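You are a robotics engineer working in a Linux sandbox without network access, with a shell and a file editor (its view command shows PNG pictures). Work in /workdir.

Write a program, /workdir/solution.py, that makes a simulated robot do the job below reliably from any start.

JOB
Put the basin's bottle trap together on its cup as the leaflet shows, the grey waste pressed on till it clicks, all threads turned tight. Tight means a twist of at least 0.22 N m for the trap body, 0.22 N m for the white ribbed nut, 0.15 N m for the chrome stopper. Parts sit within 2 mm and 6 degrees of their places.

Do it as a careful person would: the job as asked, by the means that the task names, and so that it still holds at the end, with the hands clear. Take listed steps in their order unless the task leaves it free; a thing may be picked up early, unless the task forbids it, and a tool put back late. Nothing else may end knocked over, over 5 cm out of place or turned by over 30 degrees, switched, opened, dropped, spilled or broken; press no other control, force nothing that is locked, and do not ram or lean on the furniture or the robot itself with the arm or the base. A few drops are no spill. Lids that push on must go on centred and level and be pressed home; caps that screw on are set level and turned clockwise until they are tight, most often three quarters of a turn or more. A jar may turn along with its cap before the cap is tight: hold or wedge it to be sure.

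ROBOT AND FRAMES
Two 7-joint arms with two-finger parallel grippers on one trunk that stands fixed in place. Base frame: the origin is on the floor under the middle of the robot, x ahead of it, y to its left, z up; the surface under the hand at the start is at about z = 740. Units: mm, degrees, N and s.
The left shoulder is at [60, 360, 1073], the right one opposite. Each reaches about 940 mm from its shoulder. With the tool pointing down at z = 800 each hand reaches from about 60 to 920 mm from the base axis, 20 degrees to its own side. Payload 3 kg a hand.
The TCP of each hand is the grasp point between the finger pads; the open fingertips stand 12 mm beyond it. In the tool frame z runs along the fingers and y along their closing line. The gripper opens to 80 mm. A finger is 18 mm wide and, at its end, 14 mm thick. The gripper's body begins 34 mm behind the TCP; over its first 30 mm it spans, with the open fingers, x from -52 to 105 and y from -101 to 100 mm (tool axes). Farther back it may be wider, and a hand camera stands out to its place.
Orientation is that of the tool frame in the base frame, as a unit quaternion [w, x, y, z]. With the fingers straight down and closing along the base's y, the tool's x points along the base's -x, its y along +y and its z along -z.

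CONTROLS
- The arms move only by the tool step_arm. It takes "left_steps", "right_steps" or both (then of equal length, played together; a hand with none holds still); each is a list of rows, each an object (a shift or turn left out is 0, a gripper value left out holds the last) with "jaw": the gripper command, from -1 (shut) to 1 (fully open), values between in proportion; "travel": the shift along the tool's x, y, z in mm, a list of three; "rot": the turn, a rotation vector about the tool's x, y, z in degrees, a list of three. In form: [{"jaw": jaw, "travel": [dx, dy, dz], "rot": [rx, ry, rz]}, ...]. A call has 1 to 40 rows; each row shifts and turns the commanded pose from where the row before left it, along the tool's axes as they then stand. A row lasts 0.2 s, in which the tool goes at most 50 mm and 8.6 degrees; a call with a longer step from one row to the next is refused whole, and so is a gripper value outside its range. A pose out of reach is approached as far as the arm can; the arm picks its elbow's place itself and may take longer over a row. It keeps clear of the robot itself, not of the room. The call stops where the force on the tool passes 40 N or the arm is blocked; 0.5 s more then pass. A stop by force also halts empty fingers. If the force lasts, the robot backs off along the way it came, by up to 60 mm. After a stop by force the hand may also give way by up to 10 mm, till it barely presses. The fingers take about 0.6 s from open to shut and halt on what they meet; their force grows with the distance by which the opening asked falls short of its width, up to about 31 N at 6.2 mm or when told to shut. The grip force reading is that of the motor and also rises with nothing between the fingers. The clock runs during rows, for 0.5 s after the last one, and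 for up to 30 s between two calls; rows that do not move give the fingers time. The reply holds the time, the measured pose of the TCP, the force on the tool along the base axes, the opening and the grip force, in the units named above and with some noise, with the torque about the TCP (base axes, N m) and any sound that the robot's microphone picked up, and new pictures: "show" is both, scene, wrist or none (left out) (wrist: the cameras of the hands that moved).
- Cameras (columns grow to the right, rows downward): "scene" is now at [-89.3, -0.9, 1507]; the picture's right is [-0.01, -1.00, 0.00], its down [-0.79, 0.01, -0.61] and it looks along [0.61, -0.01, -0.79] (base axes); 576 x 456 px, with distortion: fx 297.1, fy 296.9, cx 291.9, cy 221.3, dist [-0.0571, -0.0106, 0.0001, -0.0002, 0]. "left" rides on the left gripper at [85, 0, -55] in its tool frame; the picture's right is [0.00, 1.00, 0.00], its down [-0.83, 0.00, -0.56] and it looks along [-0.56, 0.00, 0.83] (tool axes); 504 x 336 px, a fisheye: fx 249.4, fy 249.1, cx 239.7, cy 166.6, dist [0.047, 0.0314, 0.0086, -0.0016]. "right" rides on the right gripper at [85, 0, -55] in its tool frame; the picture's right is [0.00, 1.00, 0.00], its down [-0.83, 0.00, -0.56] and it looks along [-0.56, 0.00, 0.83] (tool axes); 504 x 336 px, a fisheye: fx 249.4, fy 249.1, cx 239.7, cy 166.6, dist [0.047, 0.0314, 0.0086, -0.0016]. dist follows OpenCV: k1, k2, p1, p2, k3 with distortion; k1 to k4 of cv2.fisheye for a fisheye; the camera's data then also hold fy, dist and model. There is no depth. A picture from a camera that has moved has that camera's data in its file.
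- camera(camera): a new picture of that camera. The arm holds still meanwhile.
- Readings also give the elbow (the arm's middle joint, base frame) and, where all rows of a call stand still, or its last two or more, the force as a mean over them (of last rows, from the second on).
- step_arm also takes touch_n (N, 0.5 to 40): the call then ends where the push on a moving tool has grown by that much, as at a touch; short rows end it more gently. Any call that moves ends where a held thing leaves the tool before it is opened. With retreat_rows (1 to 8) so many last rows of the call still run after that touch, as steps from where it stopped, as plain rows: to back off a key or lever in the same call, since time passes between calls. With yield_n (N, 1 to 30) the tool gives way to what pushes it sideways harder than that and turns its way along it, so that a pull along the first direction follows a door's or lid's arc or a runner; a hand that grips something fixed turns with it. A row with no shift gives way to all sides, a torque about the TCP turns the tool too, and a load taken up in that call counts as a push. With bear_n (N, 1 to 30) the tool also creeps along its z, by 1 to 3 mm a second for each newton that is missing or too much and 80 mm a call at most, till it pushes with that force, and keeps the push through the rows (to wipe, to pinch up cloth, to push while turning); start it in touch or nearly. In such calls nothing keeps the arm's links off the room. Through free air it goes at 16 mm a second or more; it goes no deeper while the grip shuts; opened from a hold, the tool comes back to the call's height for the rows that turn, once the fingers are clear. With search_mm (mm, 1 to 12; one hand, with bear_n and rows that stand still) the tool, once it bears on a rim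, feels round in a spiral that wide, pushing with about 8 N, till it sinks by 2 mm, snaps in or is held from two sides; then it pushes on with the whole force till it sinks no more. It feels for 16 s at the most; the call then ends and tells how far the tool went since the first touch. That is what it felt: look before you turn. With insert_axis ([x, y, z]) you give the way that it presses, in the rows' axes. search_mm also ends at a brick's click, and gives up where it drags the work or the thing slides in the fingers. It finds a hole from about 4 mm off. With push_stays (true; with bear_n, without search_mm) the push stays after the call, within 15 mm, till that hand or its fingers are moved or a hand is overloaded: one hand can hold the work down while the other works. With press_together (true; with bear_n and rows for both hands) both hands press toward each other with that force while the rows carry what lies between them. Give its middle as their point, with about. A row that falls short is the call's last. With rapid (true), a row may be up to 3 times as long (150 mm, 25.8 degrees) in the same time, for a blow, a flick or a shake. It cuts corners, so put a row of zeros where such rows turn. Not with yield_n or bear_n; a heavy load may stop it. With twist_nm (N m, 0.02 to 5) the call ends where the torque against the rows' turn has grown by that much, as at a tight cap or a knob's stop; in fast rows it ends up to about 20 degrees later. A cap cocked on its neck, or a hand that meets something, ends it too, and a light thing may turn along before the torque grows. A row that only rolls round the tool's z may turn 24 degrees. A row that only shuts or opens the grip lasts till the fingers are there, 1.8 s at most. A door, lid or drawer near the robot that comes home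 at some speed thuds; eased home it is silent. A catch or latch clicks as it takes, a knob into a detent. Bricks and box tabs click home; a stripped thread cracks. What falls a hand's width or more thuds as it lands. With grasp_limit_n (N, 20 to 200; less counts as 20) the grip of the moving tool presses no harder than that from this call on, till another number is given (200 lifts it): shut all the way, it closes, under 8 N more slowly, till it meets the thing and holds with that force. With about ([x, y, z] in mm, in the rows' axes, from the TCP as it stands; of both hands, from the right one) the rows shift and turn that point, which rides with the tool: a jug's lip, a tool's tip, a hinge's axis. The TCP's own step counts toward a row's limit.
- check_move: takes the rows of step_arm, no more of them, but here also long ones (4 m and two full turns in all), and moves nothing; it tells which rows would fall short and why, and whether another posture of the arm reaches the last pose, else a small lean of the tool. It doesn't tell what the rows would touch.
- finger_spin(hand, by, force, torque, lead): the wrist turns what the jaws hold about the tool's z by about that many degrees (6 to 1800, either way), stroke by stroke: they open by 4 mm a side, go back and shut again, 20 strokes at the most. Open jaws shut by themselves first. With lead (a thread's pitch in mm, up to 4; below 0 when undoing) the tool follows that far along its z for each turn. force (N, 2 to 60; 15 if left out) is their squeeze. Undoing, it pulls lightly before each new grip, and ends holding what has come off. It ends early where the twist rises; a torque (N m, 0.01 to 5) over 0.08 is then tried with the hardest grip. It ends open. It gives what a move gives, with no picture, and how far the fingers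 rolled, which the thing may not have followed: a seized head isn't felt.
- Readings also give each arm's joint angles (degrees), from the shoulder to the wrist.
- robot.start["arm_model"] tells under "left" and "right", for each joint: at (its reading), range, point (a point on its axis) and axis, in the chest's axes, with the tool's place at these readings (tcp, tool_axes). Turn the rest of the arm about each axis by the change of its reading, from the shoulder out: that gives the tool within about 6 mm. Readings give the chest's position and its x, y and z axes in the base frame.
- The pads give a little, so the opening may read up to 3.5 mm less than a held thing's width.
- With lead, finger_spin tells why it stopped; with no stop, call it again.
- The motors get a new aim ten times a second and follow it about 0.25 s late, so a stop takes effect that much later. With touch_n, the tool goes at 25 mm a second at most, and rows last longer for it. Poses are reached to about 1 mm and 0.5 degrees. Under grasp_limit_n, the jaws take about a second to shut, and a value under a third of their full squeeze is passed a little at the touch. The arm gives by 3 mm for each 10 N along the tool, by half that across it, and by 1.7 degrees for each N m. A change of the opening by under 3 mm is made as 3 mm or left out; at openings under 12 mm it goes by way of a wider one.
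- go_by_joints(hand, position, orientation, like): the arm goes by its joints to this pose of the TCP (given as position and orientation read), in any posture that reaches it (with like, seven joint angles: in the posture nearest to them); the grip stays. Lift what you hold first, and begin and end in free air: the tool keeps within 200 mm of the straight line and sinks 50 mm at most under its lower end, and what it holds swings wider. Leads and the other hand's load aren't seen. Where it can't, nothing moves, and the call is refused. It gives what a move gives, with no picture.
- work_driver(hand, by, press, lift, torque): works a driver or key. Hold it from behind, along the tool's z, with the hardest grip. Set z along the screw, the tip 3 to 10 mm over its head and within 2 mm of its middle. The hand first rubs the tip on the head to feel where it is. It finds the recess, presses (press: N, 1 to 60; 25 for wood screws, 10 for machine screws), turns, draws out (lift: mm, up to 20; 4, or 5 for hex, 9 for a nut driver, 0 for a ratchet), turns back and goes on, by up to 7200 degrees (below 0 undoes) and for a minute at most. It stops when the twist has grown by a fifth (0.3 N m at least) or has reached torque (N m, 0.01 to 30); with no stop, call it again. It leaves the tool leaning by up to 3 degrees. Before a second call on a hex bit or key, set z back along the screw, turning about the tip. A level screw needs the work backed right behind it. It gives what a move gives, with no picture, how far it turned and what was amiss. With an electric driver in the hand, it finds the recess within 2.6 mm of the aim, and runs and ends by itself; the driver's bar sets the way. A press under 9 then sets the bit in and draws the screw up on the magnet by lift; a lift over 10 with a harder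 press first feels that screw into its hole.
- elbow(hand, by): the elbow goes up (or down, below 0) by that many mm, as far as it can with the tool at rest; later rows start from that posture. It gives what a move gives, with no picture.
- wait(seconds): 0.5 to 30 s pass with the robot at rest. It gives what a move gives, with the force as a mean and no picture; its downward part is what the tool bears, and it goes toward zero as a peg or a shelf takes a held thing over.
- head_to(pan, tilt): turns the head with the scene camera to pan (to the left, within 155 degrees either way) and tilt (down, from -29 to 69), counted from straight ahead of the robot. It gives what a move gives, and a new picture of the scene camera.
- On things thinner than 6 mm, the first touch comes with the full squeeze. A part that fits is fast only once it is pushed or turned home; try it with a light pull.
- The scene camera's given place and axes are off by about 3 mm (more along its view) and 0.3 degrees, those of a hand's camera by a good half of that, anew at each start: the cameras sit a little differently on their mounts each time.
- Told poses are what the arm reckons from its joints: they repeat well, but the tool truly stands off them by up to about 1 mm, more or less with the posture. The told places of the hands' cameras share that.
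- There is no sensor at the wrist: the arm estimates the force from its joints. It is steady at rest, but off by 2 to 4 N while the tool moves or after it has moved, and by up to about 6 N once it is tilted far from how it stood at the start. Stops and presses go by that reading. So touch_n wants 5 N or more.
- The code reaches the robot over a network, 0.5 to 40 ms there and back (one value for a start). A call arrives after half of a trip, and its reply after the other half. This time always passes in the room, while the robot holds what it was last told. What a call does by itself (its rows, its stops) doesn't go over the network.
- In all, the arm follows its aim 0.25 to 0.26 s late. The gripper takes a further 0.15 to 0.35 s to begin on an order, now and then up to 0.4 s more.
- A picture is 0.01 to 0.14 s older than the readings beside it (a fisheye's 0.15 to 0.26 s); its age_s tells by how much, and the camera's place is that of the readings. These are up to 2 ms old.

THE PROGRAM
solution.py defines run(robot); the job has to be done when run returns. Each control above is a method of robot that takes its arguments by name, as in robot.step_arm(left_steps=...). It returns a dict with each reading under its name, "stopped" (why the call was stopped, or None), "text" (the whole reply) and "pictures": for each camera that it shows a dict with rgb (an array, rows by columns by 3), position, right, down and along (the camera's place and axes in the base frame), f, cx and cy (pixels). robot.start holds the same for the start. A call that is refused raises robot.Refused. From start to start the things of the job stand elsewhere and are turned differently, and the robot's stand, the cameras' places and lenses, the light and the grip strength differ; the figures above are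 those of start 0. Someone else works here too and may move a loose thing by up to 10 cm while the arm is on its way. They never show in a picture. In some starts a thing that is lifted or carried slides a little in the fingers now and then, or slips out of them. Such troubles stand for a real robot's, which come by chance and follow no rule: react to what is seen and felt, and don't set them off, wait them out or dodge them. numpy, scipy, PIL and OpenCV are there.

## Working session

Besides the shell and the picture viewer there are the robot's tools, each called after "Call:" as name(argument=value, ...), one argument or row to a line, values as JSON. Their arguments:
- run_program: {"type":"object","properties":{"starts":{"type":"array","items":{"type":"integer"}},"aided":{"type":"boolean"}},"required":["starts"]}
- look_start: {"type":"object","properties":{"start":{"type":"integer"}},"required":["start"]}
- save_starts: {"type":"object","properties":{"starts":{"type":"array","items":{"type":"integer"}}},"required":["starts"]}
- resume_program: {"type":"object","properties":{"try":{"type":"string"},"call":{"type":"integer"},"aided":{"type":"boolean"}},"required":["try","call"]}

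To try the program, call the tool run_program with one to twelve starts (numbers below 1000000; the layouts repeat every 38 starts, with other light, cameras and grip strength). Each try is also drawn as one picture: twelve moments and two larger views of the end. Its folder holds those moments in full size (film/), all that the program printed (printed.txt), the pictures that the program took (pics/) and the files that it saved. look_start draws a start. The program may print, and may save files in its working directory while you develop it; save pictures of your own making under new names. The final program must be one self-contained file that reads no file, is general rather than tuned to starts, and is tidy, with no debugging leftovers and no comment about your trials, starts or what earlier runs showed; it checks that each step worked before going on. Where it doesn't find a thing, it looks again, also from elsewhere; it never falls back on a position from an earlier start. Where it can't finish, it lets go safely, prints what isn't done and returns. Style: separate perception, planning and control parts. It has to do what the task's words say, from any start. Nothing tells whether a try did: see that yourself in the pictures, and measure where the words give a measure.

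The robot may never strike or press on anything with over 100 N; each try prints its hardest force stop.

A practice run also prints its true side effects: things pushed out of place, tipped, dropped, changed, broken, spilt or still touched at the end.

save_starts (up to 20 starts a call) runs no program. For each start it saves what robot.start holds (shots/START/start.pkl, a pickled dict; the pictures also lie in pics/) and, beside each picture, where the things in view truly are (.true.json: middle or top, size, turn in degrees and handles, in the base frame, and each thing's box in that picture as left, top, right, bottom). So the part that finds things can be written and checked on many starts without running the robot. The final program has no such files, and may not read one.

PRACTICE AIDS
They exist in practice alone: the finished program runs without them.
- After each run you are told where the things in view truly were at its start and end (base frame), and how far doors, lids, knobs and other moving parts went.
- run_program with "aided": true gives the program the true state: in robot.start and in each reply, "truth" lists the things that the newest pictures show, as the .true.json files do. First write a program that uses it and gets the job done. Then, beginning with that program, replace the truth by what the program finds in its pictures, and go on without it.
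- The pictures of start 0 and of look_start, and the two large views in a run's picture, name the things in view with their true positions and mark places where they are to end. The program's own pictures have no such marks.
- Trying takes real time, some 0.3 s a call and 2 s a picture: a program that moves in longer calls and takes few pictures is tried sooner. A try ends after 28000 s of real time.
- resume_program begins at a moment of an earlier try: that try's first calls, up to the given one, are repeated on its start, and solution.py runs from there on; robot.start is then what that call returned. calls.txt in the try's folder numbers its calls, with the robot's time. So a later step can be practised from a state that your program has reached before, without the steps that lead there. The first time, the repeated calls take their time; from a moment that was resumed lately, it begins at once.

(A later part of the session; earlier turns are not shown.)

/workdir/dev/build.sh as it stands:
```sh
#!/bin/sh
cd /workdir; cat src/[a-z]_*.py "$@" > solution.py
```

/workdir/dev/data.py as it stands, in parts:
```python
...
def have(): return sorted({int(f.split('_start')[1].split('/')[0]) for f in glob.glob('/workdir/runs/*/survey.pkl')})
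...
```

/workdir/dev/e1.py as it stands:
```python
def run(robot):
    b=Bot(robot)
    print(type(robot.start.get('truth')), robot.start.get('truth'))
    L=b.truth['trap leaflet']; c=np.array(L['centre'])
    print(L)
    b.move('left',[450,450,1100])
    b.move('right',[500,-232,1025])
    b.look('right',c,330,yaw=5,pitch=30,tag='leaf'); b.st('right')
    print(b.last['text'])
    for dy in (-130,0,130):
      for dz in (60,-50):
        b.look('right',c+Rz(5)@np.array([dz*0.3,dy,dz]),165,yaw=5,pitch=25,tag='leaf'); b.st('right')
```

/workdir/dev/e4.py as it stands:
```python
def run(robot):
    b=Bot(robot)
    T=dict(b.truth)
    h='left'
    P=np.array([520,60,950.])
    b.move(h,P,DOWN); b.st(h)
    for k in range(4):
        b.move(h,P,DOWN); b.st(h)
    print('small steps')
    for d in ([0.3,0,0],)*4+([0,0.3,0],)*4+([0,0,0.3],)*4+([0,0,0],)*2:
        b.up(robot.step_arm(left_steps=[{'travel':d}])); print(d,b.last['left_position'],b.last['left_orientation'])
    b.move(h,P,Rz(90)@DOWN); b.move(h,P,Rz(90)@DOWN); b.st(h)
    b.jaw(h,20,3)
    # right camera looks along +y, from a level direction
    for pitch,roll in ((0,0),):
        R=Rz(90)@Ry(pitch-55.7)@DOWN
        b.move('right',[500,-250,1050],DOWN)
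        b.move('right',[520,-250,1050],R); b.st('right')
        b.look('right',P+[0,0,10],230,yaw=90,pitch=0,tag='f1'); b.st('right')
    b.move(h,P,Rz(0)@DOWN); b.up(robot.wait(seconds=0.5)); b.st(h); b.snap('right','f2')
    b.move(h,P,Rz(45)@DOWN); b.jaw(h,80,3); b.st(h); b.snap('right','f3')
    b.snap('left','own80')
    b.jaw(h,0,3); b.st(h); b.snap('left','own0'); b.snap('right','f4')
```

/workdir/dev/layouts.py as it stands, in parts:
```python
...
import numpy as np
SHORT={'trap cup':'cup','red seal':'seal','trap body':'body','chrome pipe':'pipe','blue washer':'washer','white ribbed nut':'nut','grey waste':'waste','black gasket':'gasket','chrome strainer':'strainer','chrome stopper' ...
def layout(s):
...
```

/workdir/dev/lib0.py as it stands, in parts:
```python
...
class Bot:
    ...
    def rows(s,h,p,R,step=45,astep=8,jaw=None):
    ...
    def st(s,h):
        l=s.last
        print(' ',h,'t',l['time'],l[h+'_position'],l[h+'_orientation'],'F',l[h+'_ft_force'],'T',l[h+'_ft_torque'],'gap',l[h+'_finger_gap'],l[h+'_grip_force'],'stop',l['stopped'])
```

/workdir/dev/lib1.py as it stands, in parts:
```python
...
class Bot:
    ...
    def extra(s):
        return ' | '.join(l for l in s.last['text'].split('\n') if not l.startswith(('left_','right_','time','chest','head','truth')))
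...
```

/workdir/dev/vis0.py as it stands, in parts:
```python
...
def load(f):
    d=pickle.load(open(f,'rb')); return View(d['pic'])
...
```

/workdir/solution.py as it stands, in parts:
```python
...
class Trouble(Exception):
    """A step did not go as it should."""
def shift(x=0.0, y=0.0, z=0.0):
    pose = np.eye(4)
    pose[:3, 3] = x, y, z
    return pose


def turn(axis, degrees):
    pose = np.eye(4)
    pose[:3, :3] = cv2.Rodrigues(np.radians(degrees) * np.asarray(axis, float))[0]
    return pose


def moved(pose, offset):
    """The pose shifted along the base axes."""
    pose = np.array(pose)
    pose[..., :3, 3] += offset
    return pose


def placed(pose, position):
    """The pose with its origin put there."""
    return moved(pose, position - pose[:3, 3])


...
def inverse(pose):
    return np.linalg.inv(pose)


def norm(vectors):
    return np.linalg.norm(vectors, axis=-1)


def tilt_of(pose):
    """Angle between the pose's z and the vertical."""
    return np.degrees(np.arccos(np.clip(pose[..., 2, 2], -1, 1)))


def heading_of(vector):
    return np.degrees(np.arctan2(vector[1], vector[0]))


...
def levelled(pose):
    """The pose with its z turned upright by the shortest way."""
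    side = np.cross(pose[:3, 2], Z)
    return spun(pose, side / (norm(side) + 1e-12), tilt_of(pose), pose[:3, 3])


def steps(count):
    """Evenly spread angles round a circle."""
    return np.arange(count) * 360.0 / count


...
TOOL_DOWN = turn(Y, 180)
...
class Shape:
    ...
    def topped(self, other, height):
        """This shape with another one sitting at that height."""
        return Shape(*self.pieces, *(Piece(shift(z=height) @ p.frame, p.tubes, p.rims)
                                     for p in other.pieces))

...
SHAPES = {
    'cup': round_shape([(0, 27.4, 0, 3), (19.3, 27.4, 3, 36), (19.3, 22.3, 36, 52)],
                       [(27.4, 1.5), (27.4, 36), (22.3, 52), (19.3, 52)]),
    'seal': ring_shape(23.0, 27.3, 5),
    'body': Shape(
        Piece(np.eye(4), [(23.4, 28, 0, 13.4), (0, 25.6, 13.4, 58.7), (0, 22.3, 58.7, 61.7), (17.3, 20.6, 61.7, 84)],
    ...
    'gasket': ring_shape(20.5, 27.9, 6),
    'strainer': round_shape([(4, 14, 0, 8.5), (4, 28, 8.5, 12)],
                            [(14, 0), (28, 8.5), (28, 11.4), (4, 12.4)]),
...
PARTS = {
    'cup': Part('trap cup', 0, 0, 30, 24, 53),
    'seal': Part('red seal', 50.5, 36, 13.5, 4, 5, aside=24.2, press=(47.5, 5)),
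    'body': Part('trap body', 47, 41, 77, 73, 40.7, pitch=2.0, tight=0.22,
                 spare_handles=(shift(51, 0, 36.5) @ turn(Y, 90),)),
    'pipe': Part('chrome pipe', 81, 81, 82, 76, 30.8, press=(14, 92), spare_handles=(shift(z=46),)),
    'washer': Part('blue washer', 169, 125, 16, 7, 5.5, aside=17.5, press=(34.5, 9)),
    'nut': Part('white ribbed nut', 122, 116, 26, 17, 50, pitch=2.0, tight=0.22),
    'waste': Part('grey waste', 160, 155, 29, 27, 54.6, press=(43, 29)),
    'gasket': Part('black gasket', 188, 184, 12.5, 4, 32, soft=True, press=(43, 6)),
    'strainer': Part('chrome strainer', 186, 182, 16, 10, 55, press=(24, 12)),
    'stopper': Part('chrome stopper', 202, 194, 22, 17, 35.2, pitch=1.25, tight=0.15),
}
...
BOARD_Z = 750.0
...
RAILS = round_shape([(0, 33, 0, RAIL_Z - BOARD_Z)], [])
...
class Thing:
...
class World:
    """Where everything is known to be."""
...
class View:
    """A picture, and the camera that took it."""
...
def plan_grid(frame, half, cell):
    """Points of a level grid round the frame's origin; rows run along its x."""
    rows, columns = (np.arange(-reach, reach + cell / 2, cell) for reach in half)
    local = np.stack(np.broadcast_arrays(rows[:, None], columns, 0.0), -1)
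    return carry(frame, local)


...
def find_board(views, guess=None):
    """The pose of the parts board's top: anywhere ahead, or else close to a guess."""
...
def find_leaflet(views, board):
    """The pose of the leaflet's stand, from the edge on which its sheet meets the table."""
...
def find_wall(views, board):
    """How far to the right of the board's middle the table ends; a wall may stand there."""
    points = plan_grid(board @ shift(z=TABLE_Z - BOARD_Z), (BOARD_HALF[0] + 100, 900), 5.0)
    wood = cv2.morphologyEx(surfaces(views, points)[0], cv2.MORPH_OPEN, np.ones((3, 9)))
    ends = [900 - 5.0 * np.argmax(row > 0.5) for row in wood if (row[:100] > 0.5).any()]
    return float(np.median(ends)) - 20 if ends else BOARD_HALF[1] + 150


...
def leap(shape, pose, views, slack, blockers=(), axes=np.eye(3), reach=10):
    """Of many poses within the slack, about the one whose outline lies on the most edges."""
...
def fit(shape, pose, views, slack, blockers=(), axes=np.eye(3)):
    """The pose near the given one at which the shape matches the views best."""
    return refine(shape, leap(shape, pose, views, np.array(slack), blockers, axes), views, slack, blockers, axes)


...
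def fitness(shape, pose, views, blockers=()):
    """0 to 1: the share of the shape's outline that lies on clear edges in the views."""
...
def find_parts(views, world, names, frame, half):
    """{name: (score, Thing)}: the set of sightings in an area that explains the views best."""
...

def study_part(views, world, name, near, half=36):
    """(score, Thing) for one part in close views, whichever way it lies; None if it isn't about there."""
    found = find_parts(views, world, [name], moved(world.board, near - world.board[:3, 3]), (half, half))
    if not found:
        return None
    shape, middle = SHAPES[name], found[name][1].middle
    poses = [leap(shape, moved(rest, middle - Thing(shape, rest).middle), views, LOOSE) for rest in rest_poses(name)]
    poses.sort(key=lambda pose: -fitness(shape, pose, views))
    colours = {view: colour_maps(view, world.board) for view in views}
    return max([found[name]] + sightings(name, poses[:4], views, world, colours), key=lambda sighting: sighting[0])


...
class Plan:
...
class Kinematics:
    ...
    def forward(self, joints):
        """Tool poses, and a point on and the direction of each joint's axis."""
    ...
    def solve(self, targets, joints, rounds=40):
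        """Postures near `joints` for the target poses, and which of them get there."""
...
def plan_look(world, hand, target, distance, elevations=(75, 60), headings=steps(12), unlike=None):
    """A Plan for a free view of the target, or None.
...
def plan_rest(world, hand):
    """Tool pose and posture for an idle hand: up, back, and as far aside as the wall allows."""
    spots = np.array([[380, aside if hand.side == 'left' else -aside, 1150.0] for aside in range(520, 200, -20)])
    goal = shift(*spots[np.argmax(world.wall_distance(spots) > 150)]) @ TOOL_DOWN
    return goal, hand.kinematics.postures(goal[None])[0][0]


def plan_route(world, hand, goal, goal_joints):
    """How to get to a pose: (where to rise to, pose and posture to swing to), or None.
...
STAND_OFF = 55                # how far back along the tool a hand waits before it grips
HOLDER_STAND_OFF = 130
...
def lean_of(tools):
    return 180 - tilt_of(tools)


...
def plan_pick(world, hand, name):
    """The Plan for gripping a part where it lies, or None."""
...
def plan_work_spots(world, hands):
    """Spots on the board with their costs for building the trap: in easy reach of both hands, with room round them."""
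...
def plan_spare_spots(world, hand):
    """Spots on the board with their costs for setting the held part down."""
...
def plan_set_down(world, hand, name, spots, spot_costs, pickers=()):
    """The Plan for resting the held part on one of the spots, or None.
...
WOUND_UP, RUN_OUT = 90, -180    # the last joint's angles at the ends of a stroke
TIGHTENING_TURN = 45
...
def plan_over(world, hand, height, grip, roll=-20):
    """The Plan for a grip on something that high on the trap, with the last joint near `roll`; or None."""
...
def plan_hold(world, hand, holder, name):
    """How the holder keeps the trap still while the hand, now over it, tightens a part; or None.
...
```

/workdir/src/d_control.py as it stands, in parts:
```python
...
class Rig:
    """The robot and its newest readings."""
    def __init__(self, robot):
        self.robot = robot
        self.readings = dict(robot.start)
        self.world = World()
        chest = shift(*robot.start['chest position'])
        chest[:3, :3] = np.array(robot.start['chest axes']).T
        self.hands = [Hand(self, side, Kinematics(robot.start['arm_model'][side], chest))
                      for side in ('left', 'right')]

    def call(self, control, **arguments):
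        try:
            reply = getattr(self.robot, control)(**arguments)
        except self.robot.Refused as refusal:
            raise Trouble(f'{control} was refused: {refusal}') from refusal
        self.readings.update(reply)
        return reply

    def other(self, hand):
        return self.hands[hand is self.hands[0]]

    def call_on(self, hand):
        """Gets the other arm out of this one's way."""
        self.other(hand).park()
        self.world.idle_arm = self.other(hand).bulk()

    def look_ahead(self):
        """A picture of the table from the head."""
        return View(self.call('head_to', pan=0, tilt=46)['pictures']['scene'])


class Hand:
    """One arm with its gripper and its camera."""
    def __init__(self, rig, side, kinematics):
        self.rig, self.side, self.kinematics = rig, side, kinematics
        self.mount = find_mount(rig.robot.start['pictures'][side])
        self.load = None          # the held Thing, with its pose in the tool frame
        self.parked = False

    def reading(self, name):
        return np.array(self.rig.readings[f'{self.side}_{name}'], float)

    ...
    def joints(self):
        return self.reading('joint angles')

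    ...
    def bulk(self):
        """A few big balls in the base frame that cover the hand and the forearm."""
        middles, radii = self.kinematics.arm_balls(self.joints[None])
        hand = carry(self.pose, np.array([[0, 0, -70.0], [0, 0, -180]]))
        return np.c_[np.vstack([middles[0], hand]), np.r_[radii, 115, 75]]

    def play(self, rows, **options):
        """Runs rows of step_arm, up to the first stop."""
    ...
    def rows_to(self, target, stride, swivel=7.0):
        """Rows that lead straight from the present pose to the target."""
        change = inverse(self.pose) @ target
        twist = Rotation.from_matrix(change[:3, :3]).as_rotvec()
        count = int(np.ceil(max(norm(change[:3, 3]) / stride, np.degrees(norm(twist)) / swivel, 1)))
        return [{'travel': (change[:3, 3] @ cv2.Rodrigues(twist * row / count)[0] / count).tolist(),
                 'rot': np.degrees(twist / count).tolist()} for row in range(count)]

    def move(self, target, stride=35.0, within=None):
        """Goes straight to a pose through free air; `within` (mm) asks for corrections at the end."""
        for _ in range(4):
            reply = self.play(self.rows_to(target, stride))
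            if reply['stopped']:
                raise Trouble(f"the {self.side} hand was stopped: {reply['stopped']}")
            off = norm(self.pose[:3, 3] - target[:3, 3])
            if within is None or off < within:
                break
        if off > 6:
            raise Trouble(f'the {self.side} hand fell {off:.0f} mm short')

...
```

```bash
cd /workdir; cat > src/b_tracking.py <<'E'


def find_load(view, name, load):
    """The part between the fingers, with its pose in the tool frame; `load` is how it was last known."""
    slack = (1.5, 1.5, 1.5, 4, 4, 0) if PARTS[name].aside else (2.5, 0.3, 2, 0.5, 4, 6 * (name == 'body'))
    pose = fit(load.shape, view.tool @ load.pose, [view], slack, axes=view.tool[:3, :3])
    return Thing(load.shape, inverse(view.tool) @ pose)


def find_top(views, trap, blockers=(), slack=4):
    """(fitness, pose) of the standing trap, from how its round top shows in the views."""
    crown = trap.shape.crown()
    pose = fit(crown, trap.pose, views, (slack, slack, 0, 0, 0, 0), blockers)
    return fitness(crown, pose, views, blockers), pose


def find_trap(views, trap, radius):
    """(fitness, pose) of the standing trap, anywhere within the radius and turned any way."""
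    trunk = trap.shape.crown(trap.shape.height)
    poses = [leap(trunk, moved(trap.pose, offset), views, np.array([6, 6, 0, 0, 0, 0]))
             for offset in plan_grid(np.eye(4), (radius, radius), 14).reshape(-1, 3) if norm(offset) <= radius + 7]
    pose = fit(trunk, max(poses, key=lambda pose: fitness(trunk, pose, views)), views, (3, 3, 0, 0, 0, 0))
    turned = max((pose @ turn(Z, heading) for heading in steps(120)), key=lambda pose: fitness(trap.shape, pose, views))
    return fitness(trunk, pose, views), turned


def find_on_trap(views, trap, name):
    """(fitness, pose in the trap's frame) of a part that has been put on it, anywhere on its way home."""
    part, shape, blockers = PARTS[name], SHAPES[name], [trap]
    heights = np.linspace(part.seat, part.lands + 3, 2 + int((part.lands - part.seat) / 4))
    poses = [fit(shape, trap.pose @ shift(z=height), views, (1, 1, 3, 3, 3, 0), blockers) for height in heights]
    score, pose = max(((fitness(shape, pose, views, blockers), pose) for pose in poses), key=lambda found: found[0])
    return score, inverse(trap.pose) @ pose
E
python - <<'E'
def sub(f,a,b):
    s=open(f).read(); assert s.count(a)==1,(f,a,s.count(a)); open(f,'w').write(s.replace(a,b))
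f='src/d_control.py'
sub(f,'''    def call_on(self, hand):
        """Gets the other arm out of this one's way."""
        self.other(hand).park()
        self.world.idle_arm = self.other(hand).bulk()
''','''    def choose(self, what, planner):
        """The hand for which the planner gives the cheaper Plan, and that Plan. The other arm makes way."""
        options = []
        for hand in self.hands:
            self.world.idle_arm = self.other(hand).parked_bulk
            if plan := planner(hand):
                options.append((hand, plan))
        if not options:
            raise Trouble(f'neither hand can {what}')
        hand, plan = min(options, key=lambda option: option[1].cost + 0.7 * option[0].parked)
        self.other(hand).park()
        self.world.idle_arm = self.other(hand).bulk()
        return hand, plan

    def look_at(self, target, distance, **wishes):
        """A picture of the target from whichever hand gets the better view."""
        hand, plan = self.choose('get a view', lambda hand: plan_look(self.world, hand, target, distance, **wishes))
        hand.travel(plan.tool, plan.joints)
        return hand.look()

    def look_round(self, target, distance, elevations):
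        """Two pictures of the target from different sides."""
        first = self.look_at(target, distance, elevations=elevations)
        return [first, self.look_at(target, distance, elevations=elevations, unlike=first.eye)]
''')
sub(f,"        self.parked = False\n\n    def reading","        self.parked, self.parked_bulk = False, None\n\n    def reading")
sub(f,"        self.readings.update(reply)\n","        self.readings.update(reply)\n        self.sounds += str(reply.get('heard') or '')\n")
sub(f,"        self.world = World()\n","        self.sounds = ''\n        self.world = World()\n")
s=open(f).read()
s=s[:s.index('    def move(self')]+'''    def go(self, rows, **options):
        """Runs rows that should meet nothing."""
        return self.unhindered(self.play(rows, **options))

    def unhindered(self, reply):
        if reply['stopped']:
            raise Trouble(f"the {self.side} hand was stopped: {reply['stopped']}")
        return reply

    def move(self, target, stride=25.0):
        """Goes straight to a pose through free air."""
        self.go(self.rows_to(target, stride))
        off = norm(self.pose[:3, 3] - target[:3, 3])
        if off > 12:
            raise Trouble(f'the {self.side} hand fell {off:.0f} mm short')

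    def creep(self, target, tip=(0, 0, 0), within=0.35):
        """Goes to a pose, then corrects until the tip (a point in the tool frame) is truly over its place."""
        self.move(target, 12.0)
        for _ in range(4):
            off = (target - self.pose)[:3] @ [*tip, 1]
            if norm(off[:2]) < within:
                break
            self.move(moved(self.pose, off))

    def feel(self, target, force=8.0, stride=2.0):
        """Goes straight toward a pose until it meets something with that force; tells whether it did."""
        return bool(self.play(self.rows_to(target, stride), touch_n=force)['stopped'])

    def roll(self, degrees, stride=20.0):
        """Rows that turn the tool about its own axis; clockwise, when it points down."""
        count = int(np.ceil(abs(degrees) / stride))
        return [{'rot': [0, 0, degrees / count]}] * count if count else [{}]

    def travel(self, goal, joints):
        """Goes to a pose anywhere, round and over what is in the way."""
        self.rig.world.idle_arm = self.rig.other(self).bulk()
        route = plan_route(self.rig.world, self, goal, joints)
        if route is None:
            raise Trouble(f'no free way for the {self.side} hand')
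        rise, end, end_joints = route
        if rise is not None:
            self.move(rise)
        self.parked = False
        postures = np.linspace(self.joints, end_joints, 2 + int(abs(end_joints - self.joints)[:6].max() / 70))[1:]
        for pose, posture in zip([*self.kinematics.forward(postures)[0][:-1], end], postures):
            self.unhindered(self.rig.call(
                'go_by_joints', hand=self.side, position=pose[:3, 3].tolist(), like=posture.tolist(),
                orientation=np.roll(Rotation.from_matrix(pose[:3, :3]).as_quat(), 1).tolist()))
        if norm(self.pose[:3, 3] - goal[:3, 3]) > 3:
            self.move(goal)

    def park(self):
        """Goes up and to its own side, out of the other arm's way."""
        if not self.parked:
            self.travel(*plan_rest(self.rig.world, self))
            self.set_gap(80)
            self.parked, self.parked_bulk = True, self.bulk()

    def set_gap(self, gap, limit=200):
        if abs(gap - self.gap) > 0.7:
            self.play([{'jaw': gap / 40 - 1}], grasp_limit_n=limit)

    def grip(self, part):
        self.set_gap(part.width if part.soft else 0, limit=20 if part.aside else 200)

    def holds(self, part):
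        """Whether the fingers feel something of the part's width between them."""
        if part.soft:
            return self.reading('grip_force') > 4 and self.gap > 25
        return self.reading('grip_force') > 10 and abs(self.gap - part.width) < 4 and self.gap > 1

    def look(self, rows=()):
        """A picture from this hand's camera, with the arm at rest after the rows."""
        picture = self.go([*rows, {}], show='wrist')['pictures'][self.side]
        return View(picture, self.pose, self.mount, self.gap)
'''
open(f,'w').write(s)
E
cat > src/e_job.py <<'E'


# ======================================================================
# The job
# ======================================================================

SURE = 0.2                # the least fitness at which a sighting is believed
FINGERTIP = 12.0          # beyond the TCP
AIM_ASIDE = 45.0          # where the trap stands, along the tool's x, to be seen past the fingers


class Lookout:
    """Keeps the world up to date by looking."""

    def __init__(self, rig):
        self.rig, self.world = rig, rig.world
        self.loose = list(PARTS)      # the parts that lie about

    def read_room(self):
        world = self.world
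        views = [View(self.rig.robot.start['pictures']['scene'])]
        world.board = find_board(views)
        world.wall = find_wall(views, world.board)
        for hand in self.rig.hands:
            hand.park()
        views = [self.rig.look_ahead()]
        world.board = find_board(views)
        world.wall, world.leaflet = find_wall(views, world.board), find_leaflet(views, world.board)
        views = self.overviews(world.board @ shift(35), (95, 270))
        world.board = find_board(views, world.board)
        self.search(views, self.loose, world.board @ shift(40), (224, 450))
        world.rails = [Thing(RAILS, shift(*world.things[name].middle[:2], BOARD_Z))
                       for name in ON_RAILS if name in world.things]

    def overviews(self, frame, half):
        """Pictures from above of an area of the table."""
        grid = plan_grid(frame, half, 185).swapaxes(0, 1)
        grid[1::2] = grid[1::2, ::-1].copy()
        ahead, views = heading_of(self.world.board[:3, 0]), []
        for target in grid.reshape(-1, 3):
            try:
                views.append(self.rig.look_at(target, 300, elevations=(78, 68), headings=(ahead, ahead + 180)))
            except Trouble as trouble:
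                print(f'An overview is left out: {trouble}.')
        return views

    def search(self, views, names, frame, half):
        found = find_parts(views, self.world, names, frame, half) if views else {}
        self.world.things.update({name: thing for name, (_, thing) in found.items()})

    def locate(self, name):
        """Finds exactly how a part lies, searching ever more widely if need be. Gives the close views of it."""
        world = self.world
        for area in ('spot', 'near', 'table'):
            if area == 'near' and name in world.things:
                frame = placed(world.board, world.things[name].middle)
                self.search(self.rig.look_round(frame[:3, 3], 300, (78, 65)), [name], frame, (140, 140))
            elif area == 'table':
                frame = world.board @ shift(60)
                self.search(self.overviews(frame, (185, 462)), self.loose, frame, (290, 580))
            if name in world.things:
                middle = world.things[name].middle
                views = self.rig.look_round(middle, 150 + SHAPES[name].reach, (75, 60, 48))
                sighting = study_part(views, world, name, middle)
                if sighting and sighting[0] > SURE:
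                    world.things[name] = sighting[1]
                    return views
        raise Trouble(f'the {PARTS[name].title} is nowhere to be seen')

    def locate_trap(self):
        """Finds where the trap stands and how it is turned. Gives the views of it."""
        trap = self.world.things['cup']
        for radius, distance in ((14, 150), (112, 250), (14, 150)):
            views = self.rig.look_round(trap.middle + trap.shape.height / 5 * Z, distance + trap.shape.height / 3, (45, 55))
            score, pose = find_trap(views, trap, radius)
            if score > SURE:
                trap.pose = pose
                if radius < 20:
                    return views
        raise Trouble('the trap is not standing where it can be seen')


class Fitter:
    """Puts the trap together, part by part."""

    def __init__(self, rig):
        self.rig, self.world, self.lookout = rig, rig.world, Lookout(rig)
        self.done = []

    @property
    def trap(self):
        return self.world.things['cup']

    # Picking up and setting down

    def pick(self, name):
        """Grips a loose part and lifts it. Gives the hand that holds it."""
        world, part = self.world, PARTS[name]
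        views = self.lookout.locate(name)
        hand, plan = self.rig.choose(f'grip the {part.title}', lambda hand: plan_pick(world, hand, name))
        hand.set_gap(part.opening)
        hand.travel(plan.tool @ shift(z=-STAND_OFF), plan.joints)
        thing, view = world.things[name], hand.look()
        pose = fit(thing.shape, thing.pose, views + [view], (2, 2, 0.3, 0, 0, 0))
        if fitness(thing.shape, pose, [view]) < 0.5 * fitness(thing.shape, pose, views):
            raise Trouble(f'the {part.title} no longer lies as it did')
        grip = inverse(thing.pose) @ plan.tool
        hand.move(pose @ grip @ shift(z=-35))
        hand.feel(pose @ grip, stride=3.0)
        if norm((pose @ grip - hand.pose)[:3, 3]) > 4:
            raise Trouble(f'the fingers met something on the way to the {part.title}')
        hand.grip(part)
        if not hand.holds(part):
            raise Trouble(f'the fingers shut to {hand.gap:.0f} mm on the {part.title}')
        x, _, z = (inverse(hand.pose) @ pose @ grip)[:3, 3]
        hand.load = Thing(world.things.pop(name).shape, shift(x, 0, z) @ inverse(grip))
        self.check_load(hand, name, hand.look(hand.rows_to(moved(hand.pose, STAND_OFF * Z), 12.0)))
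        return hand

    def check_load(self, hand, name, view):
        """Makes sure that the part is still held, and notes how it sits in the fingers."""
        if not hand.holds(PARTS[name]):
            raise Trouble(f'the {PARTS[name].title} slipped out of the fingers')
        if not PARTS[name].soft:
            hand.load = find_load(view, name, hand.load)

    def set_down(self, hand, name, to_work=False):
        """Rests the held part on the board: where it can be gripped better, or where the trap is to be built."""
        world, hands = self.world, self.rig.hands
        plan = (plan_set_down(world, hand, name, *plan_work_spots(world, hands)) if to_work
                else plan_set_down(world, hand, name, *plan_spare_spots(world, hand), hands))
        if plan is None:
            raise Trouble(f'there is no room to set the {PARTS[name].title} down')
        hand.travel(moved(plan.tool, STAND_OFF * Z), plan.joints)
        if hand.feel(moved(plan.tool, 6 * Z), stride=4.0):
            raise Trouble(f'the {PARTS[name].title} met something on its way down')
        hand.feel(moved(plan.tool, -6 * Z), force=6.0, stride=1.0)
        world.things[name] = Thing(hand.load.shape, hand.pose @ hand.load.pose)
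        self.let_go(hand, name)
        hand.move(hand.pose @ shift(z=-STAND_OFF))

    def let_go(self, hand, name):
        hand.load = None
        hand.set_gap(PARTS[name].opening)

    def fetch(self, name):
        """Gives a hand that holds the part straight from above, after as many new grips as that takes."""
        for _ in range(5):
            hand = self.pick(name)
            if lean_of(hand.load.pose) < 5:
                return hand
            self.set_down(hand, name)
        raise Trouble(f'the {PARTS[name].title} cannot be gripped straight')

    # Putting parts on

    def aim(self, hand, view, blockers=()):
        """Notes where the trap stands, as this hand's camera sees it."""
        score, pose = find_top([view], self.trap, blockers)
        if score < SURE:
            raise Trouble('the trap is not where it was')
        self.trap.pose = pose

    def hover(self, hand, plan):
        """Goes next to a planned pose over the trap. Gives the view of the trap from there."""
        aside = plan.tool @ shift(-AIM_ASIDE)
        hand.travel(aside, hand.kinematics.solve(aside[None], plan.joints)[0][0])
        return hand.look()

    def bring_over(self, hand, height):
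        """Holds the part level, with its foot over the middle of the trap at that height."""
        goal = placed(levelled(hand.pose @ hand.load.pose), self.trap.pose[:3, 3] + height * Z)
        hand.creep(goal @ inverse(hand.load.pose), tip=hand.load.pose[:3, 3])

    def put_on(self, hand, name):
        """Lowers the held part onto the trap as far as it goes by itself."""
        part, trap = PARTS[name], self.trap
        plan = plan_over(self.world, hand, trap.shape.height + 18, inverse(hand.load.pose),
                         WOUND_UP if part.pitch else -20)
        if plan is None:
            raise Trouble(f'the {hand.side} hand cannot get over the trap')
        view = self.hover(hand, plan)
        self.check_load(hand, name, view)
        self.aim(hand, view, [Thing(hand.load.shape, view.tool @ hand.load.pose)])
        hand.move(plan.tool)
        self.bring_over(hand, trap.shape.height + 4)
        if part.soft:
            self.bring_over(hand, part.lands + 4)
            hand.load = find_load(hand.look(), name, hand.load)
            self.bring_over(hand, part.lands + 3)
        foot = (hand.pose @ hand.load.pose)[2, 3] - trap.pose[2, 3]
        hand.feel(moved(hand.pose, (part.lands - 6 - foot) * Z), force=6.0, stride=1.5)
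        foot = (hand.pose @ hand.load.pose)[2, 3] - trap.pose[2, 3]
        if foot > part.lands + 3:
            raise Trouble(f'the {part.title} stuck {foot - part.lands:.0f} mm too high')
        if name in ('waste', 'gasket'):
            hand.feel(moved(hand.pose, (part.seat - 10 - foot) * Z), force=16.0, stride=1.0)
        trap.shape = trap.shape.topped(SHAPES[name], part.seat)
        self.lookout.loose.remove(name)
        hand.load = None

    def come_over(self, height, gap, roll=-20):
        """Gives an empty hand that stands centred over the trap, with its TCP at that height."""
        hand, plan = self.rig.choose('get over the trap', lambda hand: plan_over(self.world, hand, height, TOOL_DOWN, roll))
        hand.set_gap(gap)
        self.aim(hand, self.hover(hand, plan))
        hand.creep(placed(plan.tool, self.trap.pose[:3, 3] + height * Z), tip=(0, 0, FINGERTIP))
        return hand

    def press_home(self, name):
        """Presses a part down with the fingertips, one way and then across, and checks how low it sits."""
        part, trap = PARTS[name], self.trap
        gap, face = part.press
        above = max(trap.shape.height, part.lands + face) + FINGERTIP + 8
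        for roll in (20, -70):
            hand = self.come_over(above, gap, roll)
            top = hand.pose
            home = moved(top, (part.seat + face + FINGERTIP - above) * Z)
            if not hand.feel(moved(home, 6 * Z), force=30.0, stride=2.0):
                hand.feel(moved(home, -20 * Z), force=30.0, stride=1.0)
            proud = (hand.pose - home)[2, 3]
            print('   press', name, round(proud, 1))
            hand.move(top)
        if abs(proud) > 1.8:
            raise Trouble(f'the {part.title} sits {proud:+.1f} mm off its place')

    # Threads

    def screw_down(self, hand, name, strokes):
        """Turns a part that the hand grips down its thread, with the trap standing free."""
        part, trap = PARTS[name], self.trap
        for stroke in range(strokes):
            if stroke:
                view = hand.look(hand.roll(hand.joints[6] - WOUND_UP + 90))
                crown = SHAPES[name].crown()
                guess = shift(*hand.pose[:3, 3] - part.grip * Z)
                pose = fit(crown, guess, [view], (2, 2, 1, 0, 0, 0))
                print('   stroke', stroke, (pose - guess)[:3, 3].round(1), round(pose[2, 3] - BOARD_Z - part.seat, 1), round(fitness(crown, pose, [view]), 2))
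                hand.go(hand.roll(-90))
                hand.move(placed(hand.pose, pose[:3, 3] + part.grip * Z))
                hand.grip(part)
            degrees = hand.joints[6] - RUN_OUT
            lead = part.pitch * degrees / 360
            hand.go([{'travel': [0, 0, 2 + lead]}, *hand.roll(degrees), {'travel': [0, 0, -2]}])
            self.let_go(hand, name)
        trap.pose = placed(trap.pose, [*hand.pose[:2, 3], BOARD_Z])
        hand.move(moved(hand.pose, STAND_OFF * Z))

    def tighten(self, name):
        """Turns a part tight with one hand while the other holds the trap from the side."""
        part, trap = PARTS[name], self.trap
        hand = self.come_over(trap.shape.height + FINGERTIP + 8, part.opening)
        holder = self.rig.other(hand)
        self.world.idle_arm = None
        hold = plan_hold(self.world, hand, holder, name)
        if hold is None:
            raise Trouble('the trap cannot be held as it stands')
        roll, lift, plan = hold
        hand.go(hand.roll(roll))
        top = placed(hand.pose, trap.pose[:3, 3] + (part.seat + part.grip) * Z)
        hand.feel(top, stride=3.0)
        hand.grip(part)
        stand_off = plan.tool @ shift(z=-HOLDER_STAND_OFF)
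        holder.travel(stand_off, plan.joints)
        hand.move(moved(hand.pose, lift * Z), 10.0)
        holder.move(plan.tool @ shift(z=-50))
        holder.feel(plan.tool, stride=4.0)
        holder.set_gap(0)
        self.twist(hand, holder, part)
        holder.set_gap(80)
        holder.move(stand_off)
        if lift:
            hand.move(moved(hand.pose, (8 - lift) * Z), 10.0)
            hand.feel(moved(hand.pose, -16 * Z), force=6.0, stride=1.0)
        self.let_go(hand, name)
        trap.pose = placed(trap.pose, [*hand.pose[:2, 3], BOARD_Z])
        hand.move(moved(hand.pose, STAND_OFF * Z))
        holder.park()

    def twist(self, hand, holder, part):
        """Turns the gripped part in small steps until both hands feel well over the twist that it must have."""
        def felt():
            return (hand.reading('ft_torque')[2] - holder.reading('ft_torque')[2]) / 2

        hand.go([{}] * 3)
        idle, twists = felt(), [0.0]
        for _ in range(TIGHTENING_TURN // 3):
            hand.go(hand.roll(3, stride=1) + [{}] * 3)
            twists.append(felt() - idle)
            if min(twists[-2:]) > 2.1 * part.tight:
                break
        print('   twists', np.round(twists, 2))

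    # The whole

    def fit_part(self, name):
        part = PARTS[name]
        if name in self.lookout.loose:
            hand = self.fetch(name)
            if name == 'cup':
                self.set_down(hand, name, to_work=True)
                self.lookout.loose.remove(name)
                return
            self.put_on(hand, name)
            if part.pitch:
                self.screw_down(hand, name, int((part.lands - part.seat) / part.pitch * 360 / (WOUND_UP - RUN_OUT) + 1.5))
            else:
                self.let_go(hand, name)
                hand.move(moved(hand.pose, 35 * Z))
        if part.pitch:
            self.lookout.locate_trap()
            self.tighten(name)
        else:
            self.press_home(name)

    def work(self):
        self.lookout.read_room()
        for name in PARTS:
            self.fit_part(name)
            self.done.append(name)
        for hand in self.rig.hands:
            hand.park()


def run(robot):
    fitter = Fitter(Rig(robot))
    try:
        fitter.work()
    except Trouble as trouble:
        print('Trouble', trouble)
E
cat > dev/dbg.py <<'E'


# ---- development harness ----
import pickle, sys, time, traceback
SHORT={'trap cup':'cup','red seal':'seal','trap body':'body','chrome pipe':'pipe','blue washer':'washer','white ribbed nut':'nut','grey waste':'waste','black gasket':'gasket','chrome strainer':'strainer','chrome stopper':'stopper','trap parts board':'board','trap leaflet':'leaflet'}
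DBG=dict(n=0,log=[],views=[],truth={},states={},part=None,fitter=None)
def _chain():
    f=sys._getframe(2); out=[]
    while f and f.f_code.co_name!='run':
        if f.f_code.co_name not in('play','go','work','fit_part','_fit_part','_look','_call','finish_part'): out.append(f.f_code.co_name)
        f=f.f_back
    return '>'.join(out[::-1])
_call0=Rig.call
def _call(self,control,**kw):
    DBG['n']+=1
    r=_call0(self,control,**kw)
    side=kw.get('hand') or ('left' if 'left_steps' in kw else 'right')
    for t in r.get('truth') or []: DBG['truth'][SHORT.get(t['name'],t['name'])]=t
    tr=''
    if r.get('pictures'):
        for n in dict.fromkeys((DBG['part'],'cup')):
            t=DBG['truth'].get(n)
            if t: tr+=f" |{n} {[int(v) for v in t['centre'][:2]]} z{[int(v) for v in t['foot_top_z']]} t{t['tilt']:.0f} y{t['yaw']:.0f}"
    R=self.readings
    DBG['log'].append(f"{DBG['n']} {R['time']:.0f}s {DBG['part']} {_chain()} {side[0]} {R[side+'_position']} F{R[side+'_ft_force']} Tz{R[side+'_ft_torque'][2]} g{R[side+'_finger_gap']}/{R[side+'_grip_force']:.0f} q{R[side+'_joint angles'][6]:.0f}"
        .replace(', ',' ')+(f" STOP {r['stopped']}" if r.get('stopped') else '')+(f" HEARD {r['heard']}" if r.get('heard') else '')+tr)
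    return r
Rig.call=_call
_look0=Hand.look
def _look(self,*a,**k):
    v=_look0(self,*a,**k); pic=dict(self.rig.readings['pictures'][self.side]); pic['rgb']=cv2.imencode('.png',pic['rgb'])[1]
    W=self.rig.world
    DBG['views'].append(dict(n=DBG['n'],part=DBG['part'],tag=_chain(),pic=pic,side=self.side,tool=self.pose,mount=self.mount,gap=self.gap,truth=dict(DBG['truth']),
        things={n:t.pose.copy() for n,t in W.things.items()},load=self.load and self.load.pose.copy(),board=W.board,leaflet=W.leaflet,wall=W.wall))
    return v
Hand.look=_look
_print0=print
def print(*a,**k):
    DBG['log'].append('## '+' '.join(map(str,a))); _print0(DBG['n'],*a,**k)
def note(*a): DBG['log'].append('## '+' '.join(map(str,a)))
def _wrap(name,show):
    f=globals()[name]
    def g(*a,**k):
        r=f(*a,**k); note(name,show(r,*a)); return r
    globals()[name]=g
_wrap('find_load',lambda r,v,n,l,*_:f"d{(r.pose-l.pose)[:3,3].round(1)} at{r.pose[:3,3].round(1)} lean {lean_of(r.pose):.1f} fit {fitness(r.shape,v.tool@r.pose,[v]):.2f}")
_wrap('find_top',lambda r,v,t,*_:f"{r[0]:.2f} at{r[1][:2,3].round(1)} d{(r[1]-t.pose)[:2,3].round(1)}")
_wrap('find_trap',lambda r,v,t,*_:f"{r[0]:.2f} at{r[1][:2,3].round(1)} d{(r[1]-t.pose)[:2,3].round(1)} yaw {heading_of(r[1][:3,0]):.0f}")
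_wrap('study_part',lambda r,*_: r and f"{r[0]:.2f} at{r[1].middle.round(1)} tilt {tilt_of(r[1].pose):.0f}")
_fit_part0=Fitter.fit_part
def _fit_part(self,name,*a,**k):
    DBG['part']=name; DBG['fitter']=self; W=self.world
    DBG['states'][DBG['n']]=dict(part=name,board=W.board,leaflet=W.leaflet,wall=W.wall,rails=[r.pose for r in W.rails],things={n:t.pose.copy() for n,t in W.things.items()},
        loose=list(self.lookout.loose),done=list(self.done),hands=[(h.mount,h.parked,h.parked_bulk) for h in self.rig.hands],
        start={k:v for k,v in DBG['start'].items() if k in('arm_model','chest position','chest axes')})
    note('BEGIN',name,'cpu %.0f'%time.process_time())
    return _fit_part0(self,name,*a,**k)
Fitter.fit_part=_fit_part
_run0=run
def run(robot):
    DBG['start']=dict(robot.start)
    try:
        if 'STATE' in globals(): _resume(robot)
        _run0(robot)
    except Exception: _print0(traceback.format_exc()[-900:])
    finally:
        open('log.txt','w').write('\n'.join(DBG['log'])+'\n'); pickle.dump(DBG['views'],open('views.pkl','wb')); pickle.dump(DBG['states'],open('states.pkl','wb'))
        _print0('calls',DBG['n'],'pictures',len(DBG['views']),'cpu %.0f'%time.process_time())
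def _resume(robot):
    S=pickle.loads(STATE); DBG['n']=S['n']; DBG['start'].update(S['start']); robot.start.update(S['start'])
    robot.start['pictures']={'left':None,'right':None}; globals()['find_mount']=lambda p:None
    init=Fitter.__init__
    def _init(self,rig):
        init(self,rig); W=self.world
        W.board,W.leaflet,W.wall=S['board'],S['leaflet'],S['wall']; W.rails=[Thing(RAILS,p) for p in S['rails']]
        W.things={n:Thing(SHAPES[n],p) for n,p in S['things'].items()}; self.lookout.loose=S['loose']; self.done=S['done']
        for n in list(PARTS)[1:]:
            if n not in S['loose']: self.trap.shape=self.trap.shape.topped(SHAPES[n],PARTS[n].seat)
        for h,(m,p,b) in zip(rig.hands,S['hands']): h.mount,h.parked,h.parked_bulk=m,p,b
    Fitter.__init__=_init; Lookout.read_room=lambda self:None
    skip=list(S['done']); S['done'].clear(); fp=Fitter.fit_part
    Fitter.fit_part=lambda self,name,*a,**k: None if name in skip else fp(self,name,*a,**k)
E
cat > dev/resume.sh <<'E'
#!/bin/sh
# usage: resume.sh runs/NNN_startS CALL [extra.py]
cd /workdir; python - "$1" "$2" > /tmp/state.py <<'P'
import pickle,sys
S=pickle.load(open(sys.argv[1]+'/states.pkl','rb'))[int(sys.argv[2])]; S['n']=int(sys.argv[2]); print('\nSTATE=',repr(pickle.dumps(S)))
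P
sh dev/build.sh dev/dbg.py /tmp/state.py $3
E
sh dev/build.sh dev/dbg.py; python -c "exec(open('solution.py').read())"
```

```text
(no output)
```

Call:
run_program(
  starts=[9],
  aided=true,
)

```text
start 9: the program ran to its end; ended at 158 s after 90 calls; force stops 0; side effects: none; picture: runs/038_start9/film.png
truly, at the start (base frame, mm): trap cup middle [571.0, 76.0, 776.0], turned 141.0 degrees; red seal middle [466.0, 178.0, 760.0], turned -82.0 degrees; chrome pipe middle [726.0, -23.0, 786.0], turned -147.0 degrees; blue washer middle [732.0, -131.0, 751.0], turned 165.0 degrees; black gasket middle [663.0, -208.0, 761.0], turned -82.0 degrees; chrome strainer middle [401.0, 363.0, 751.0], turned -141.0 degrees; trap body middle [609.0, 337.0, 775.0], turned -158.0 degrees; white ribbed nut middle [429.0, 31.0, 761.0], turned -96.0 degrees; grey waste middle [513.0, -258.0, 775.0], turned 5.0 degrees; chrome stopper middle [524.0, 259.0, 762.0], turned -101.0 degrees; trap parts board middle [557.0, 39.0, 749.0], turned -82.0 degrees
truly, at the end (base frame, mm): trap cup middle [553.0, -2.0, 776.0], turned -173.0 degrees; red seal middle [553.0, -2.0, 788.0], turned -22.0 degrees; chrome pipe middle [726.0, -23.0, 786.0], turned -147.0 degrees; blue washer middle [732.0, -131.0, 751.0], turned 165.0 degrees; black gasket middle [663.0, -208.0, 761.0], turned -82.0 degrees; chrome strainer middle [401.0, 364.0, 751.0], turned -141.0 degrees; trap body middle [610.0, 351.0, 775.0], turned -165.0 degrees; white ribbed nut middle [430.0, 31.0, 761.0], turned -96.0 degrees; grey waste middle [513.0, -258.0, 775.0], turned 5.0 degrees; chrome stopper middle [524.0, 259.0, 762.0], turned -101.0 degrees; trap parts board middle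 [557.0, 39.0, 749.0], turned -82.0 degrees; trap leaflet middle [909.0, 56.0, 873.0], turned -86.0 degrees
68    press seal -0.1
76    press seal -0.6
90 Trouble the left hand was stopped: stopped in row 6 (left hand): the held thing left the tool; the commanded pose is now the measured one
calls 90 pictures 22 cpu 23
```

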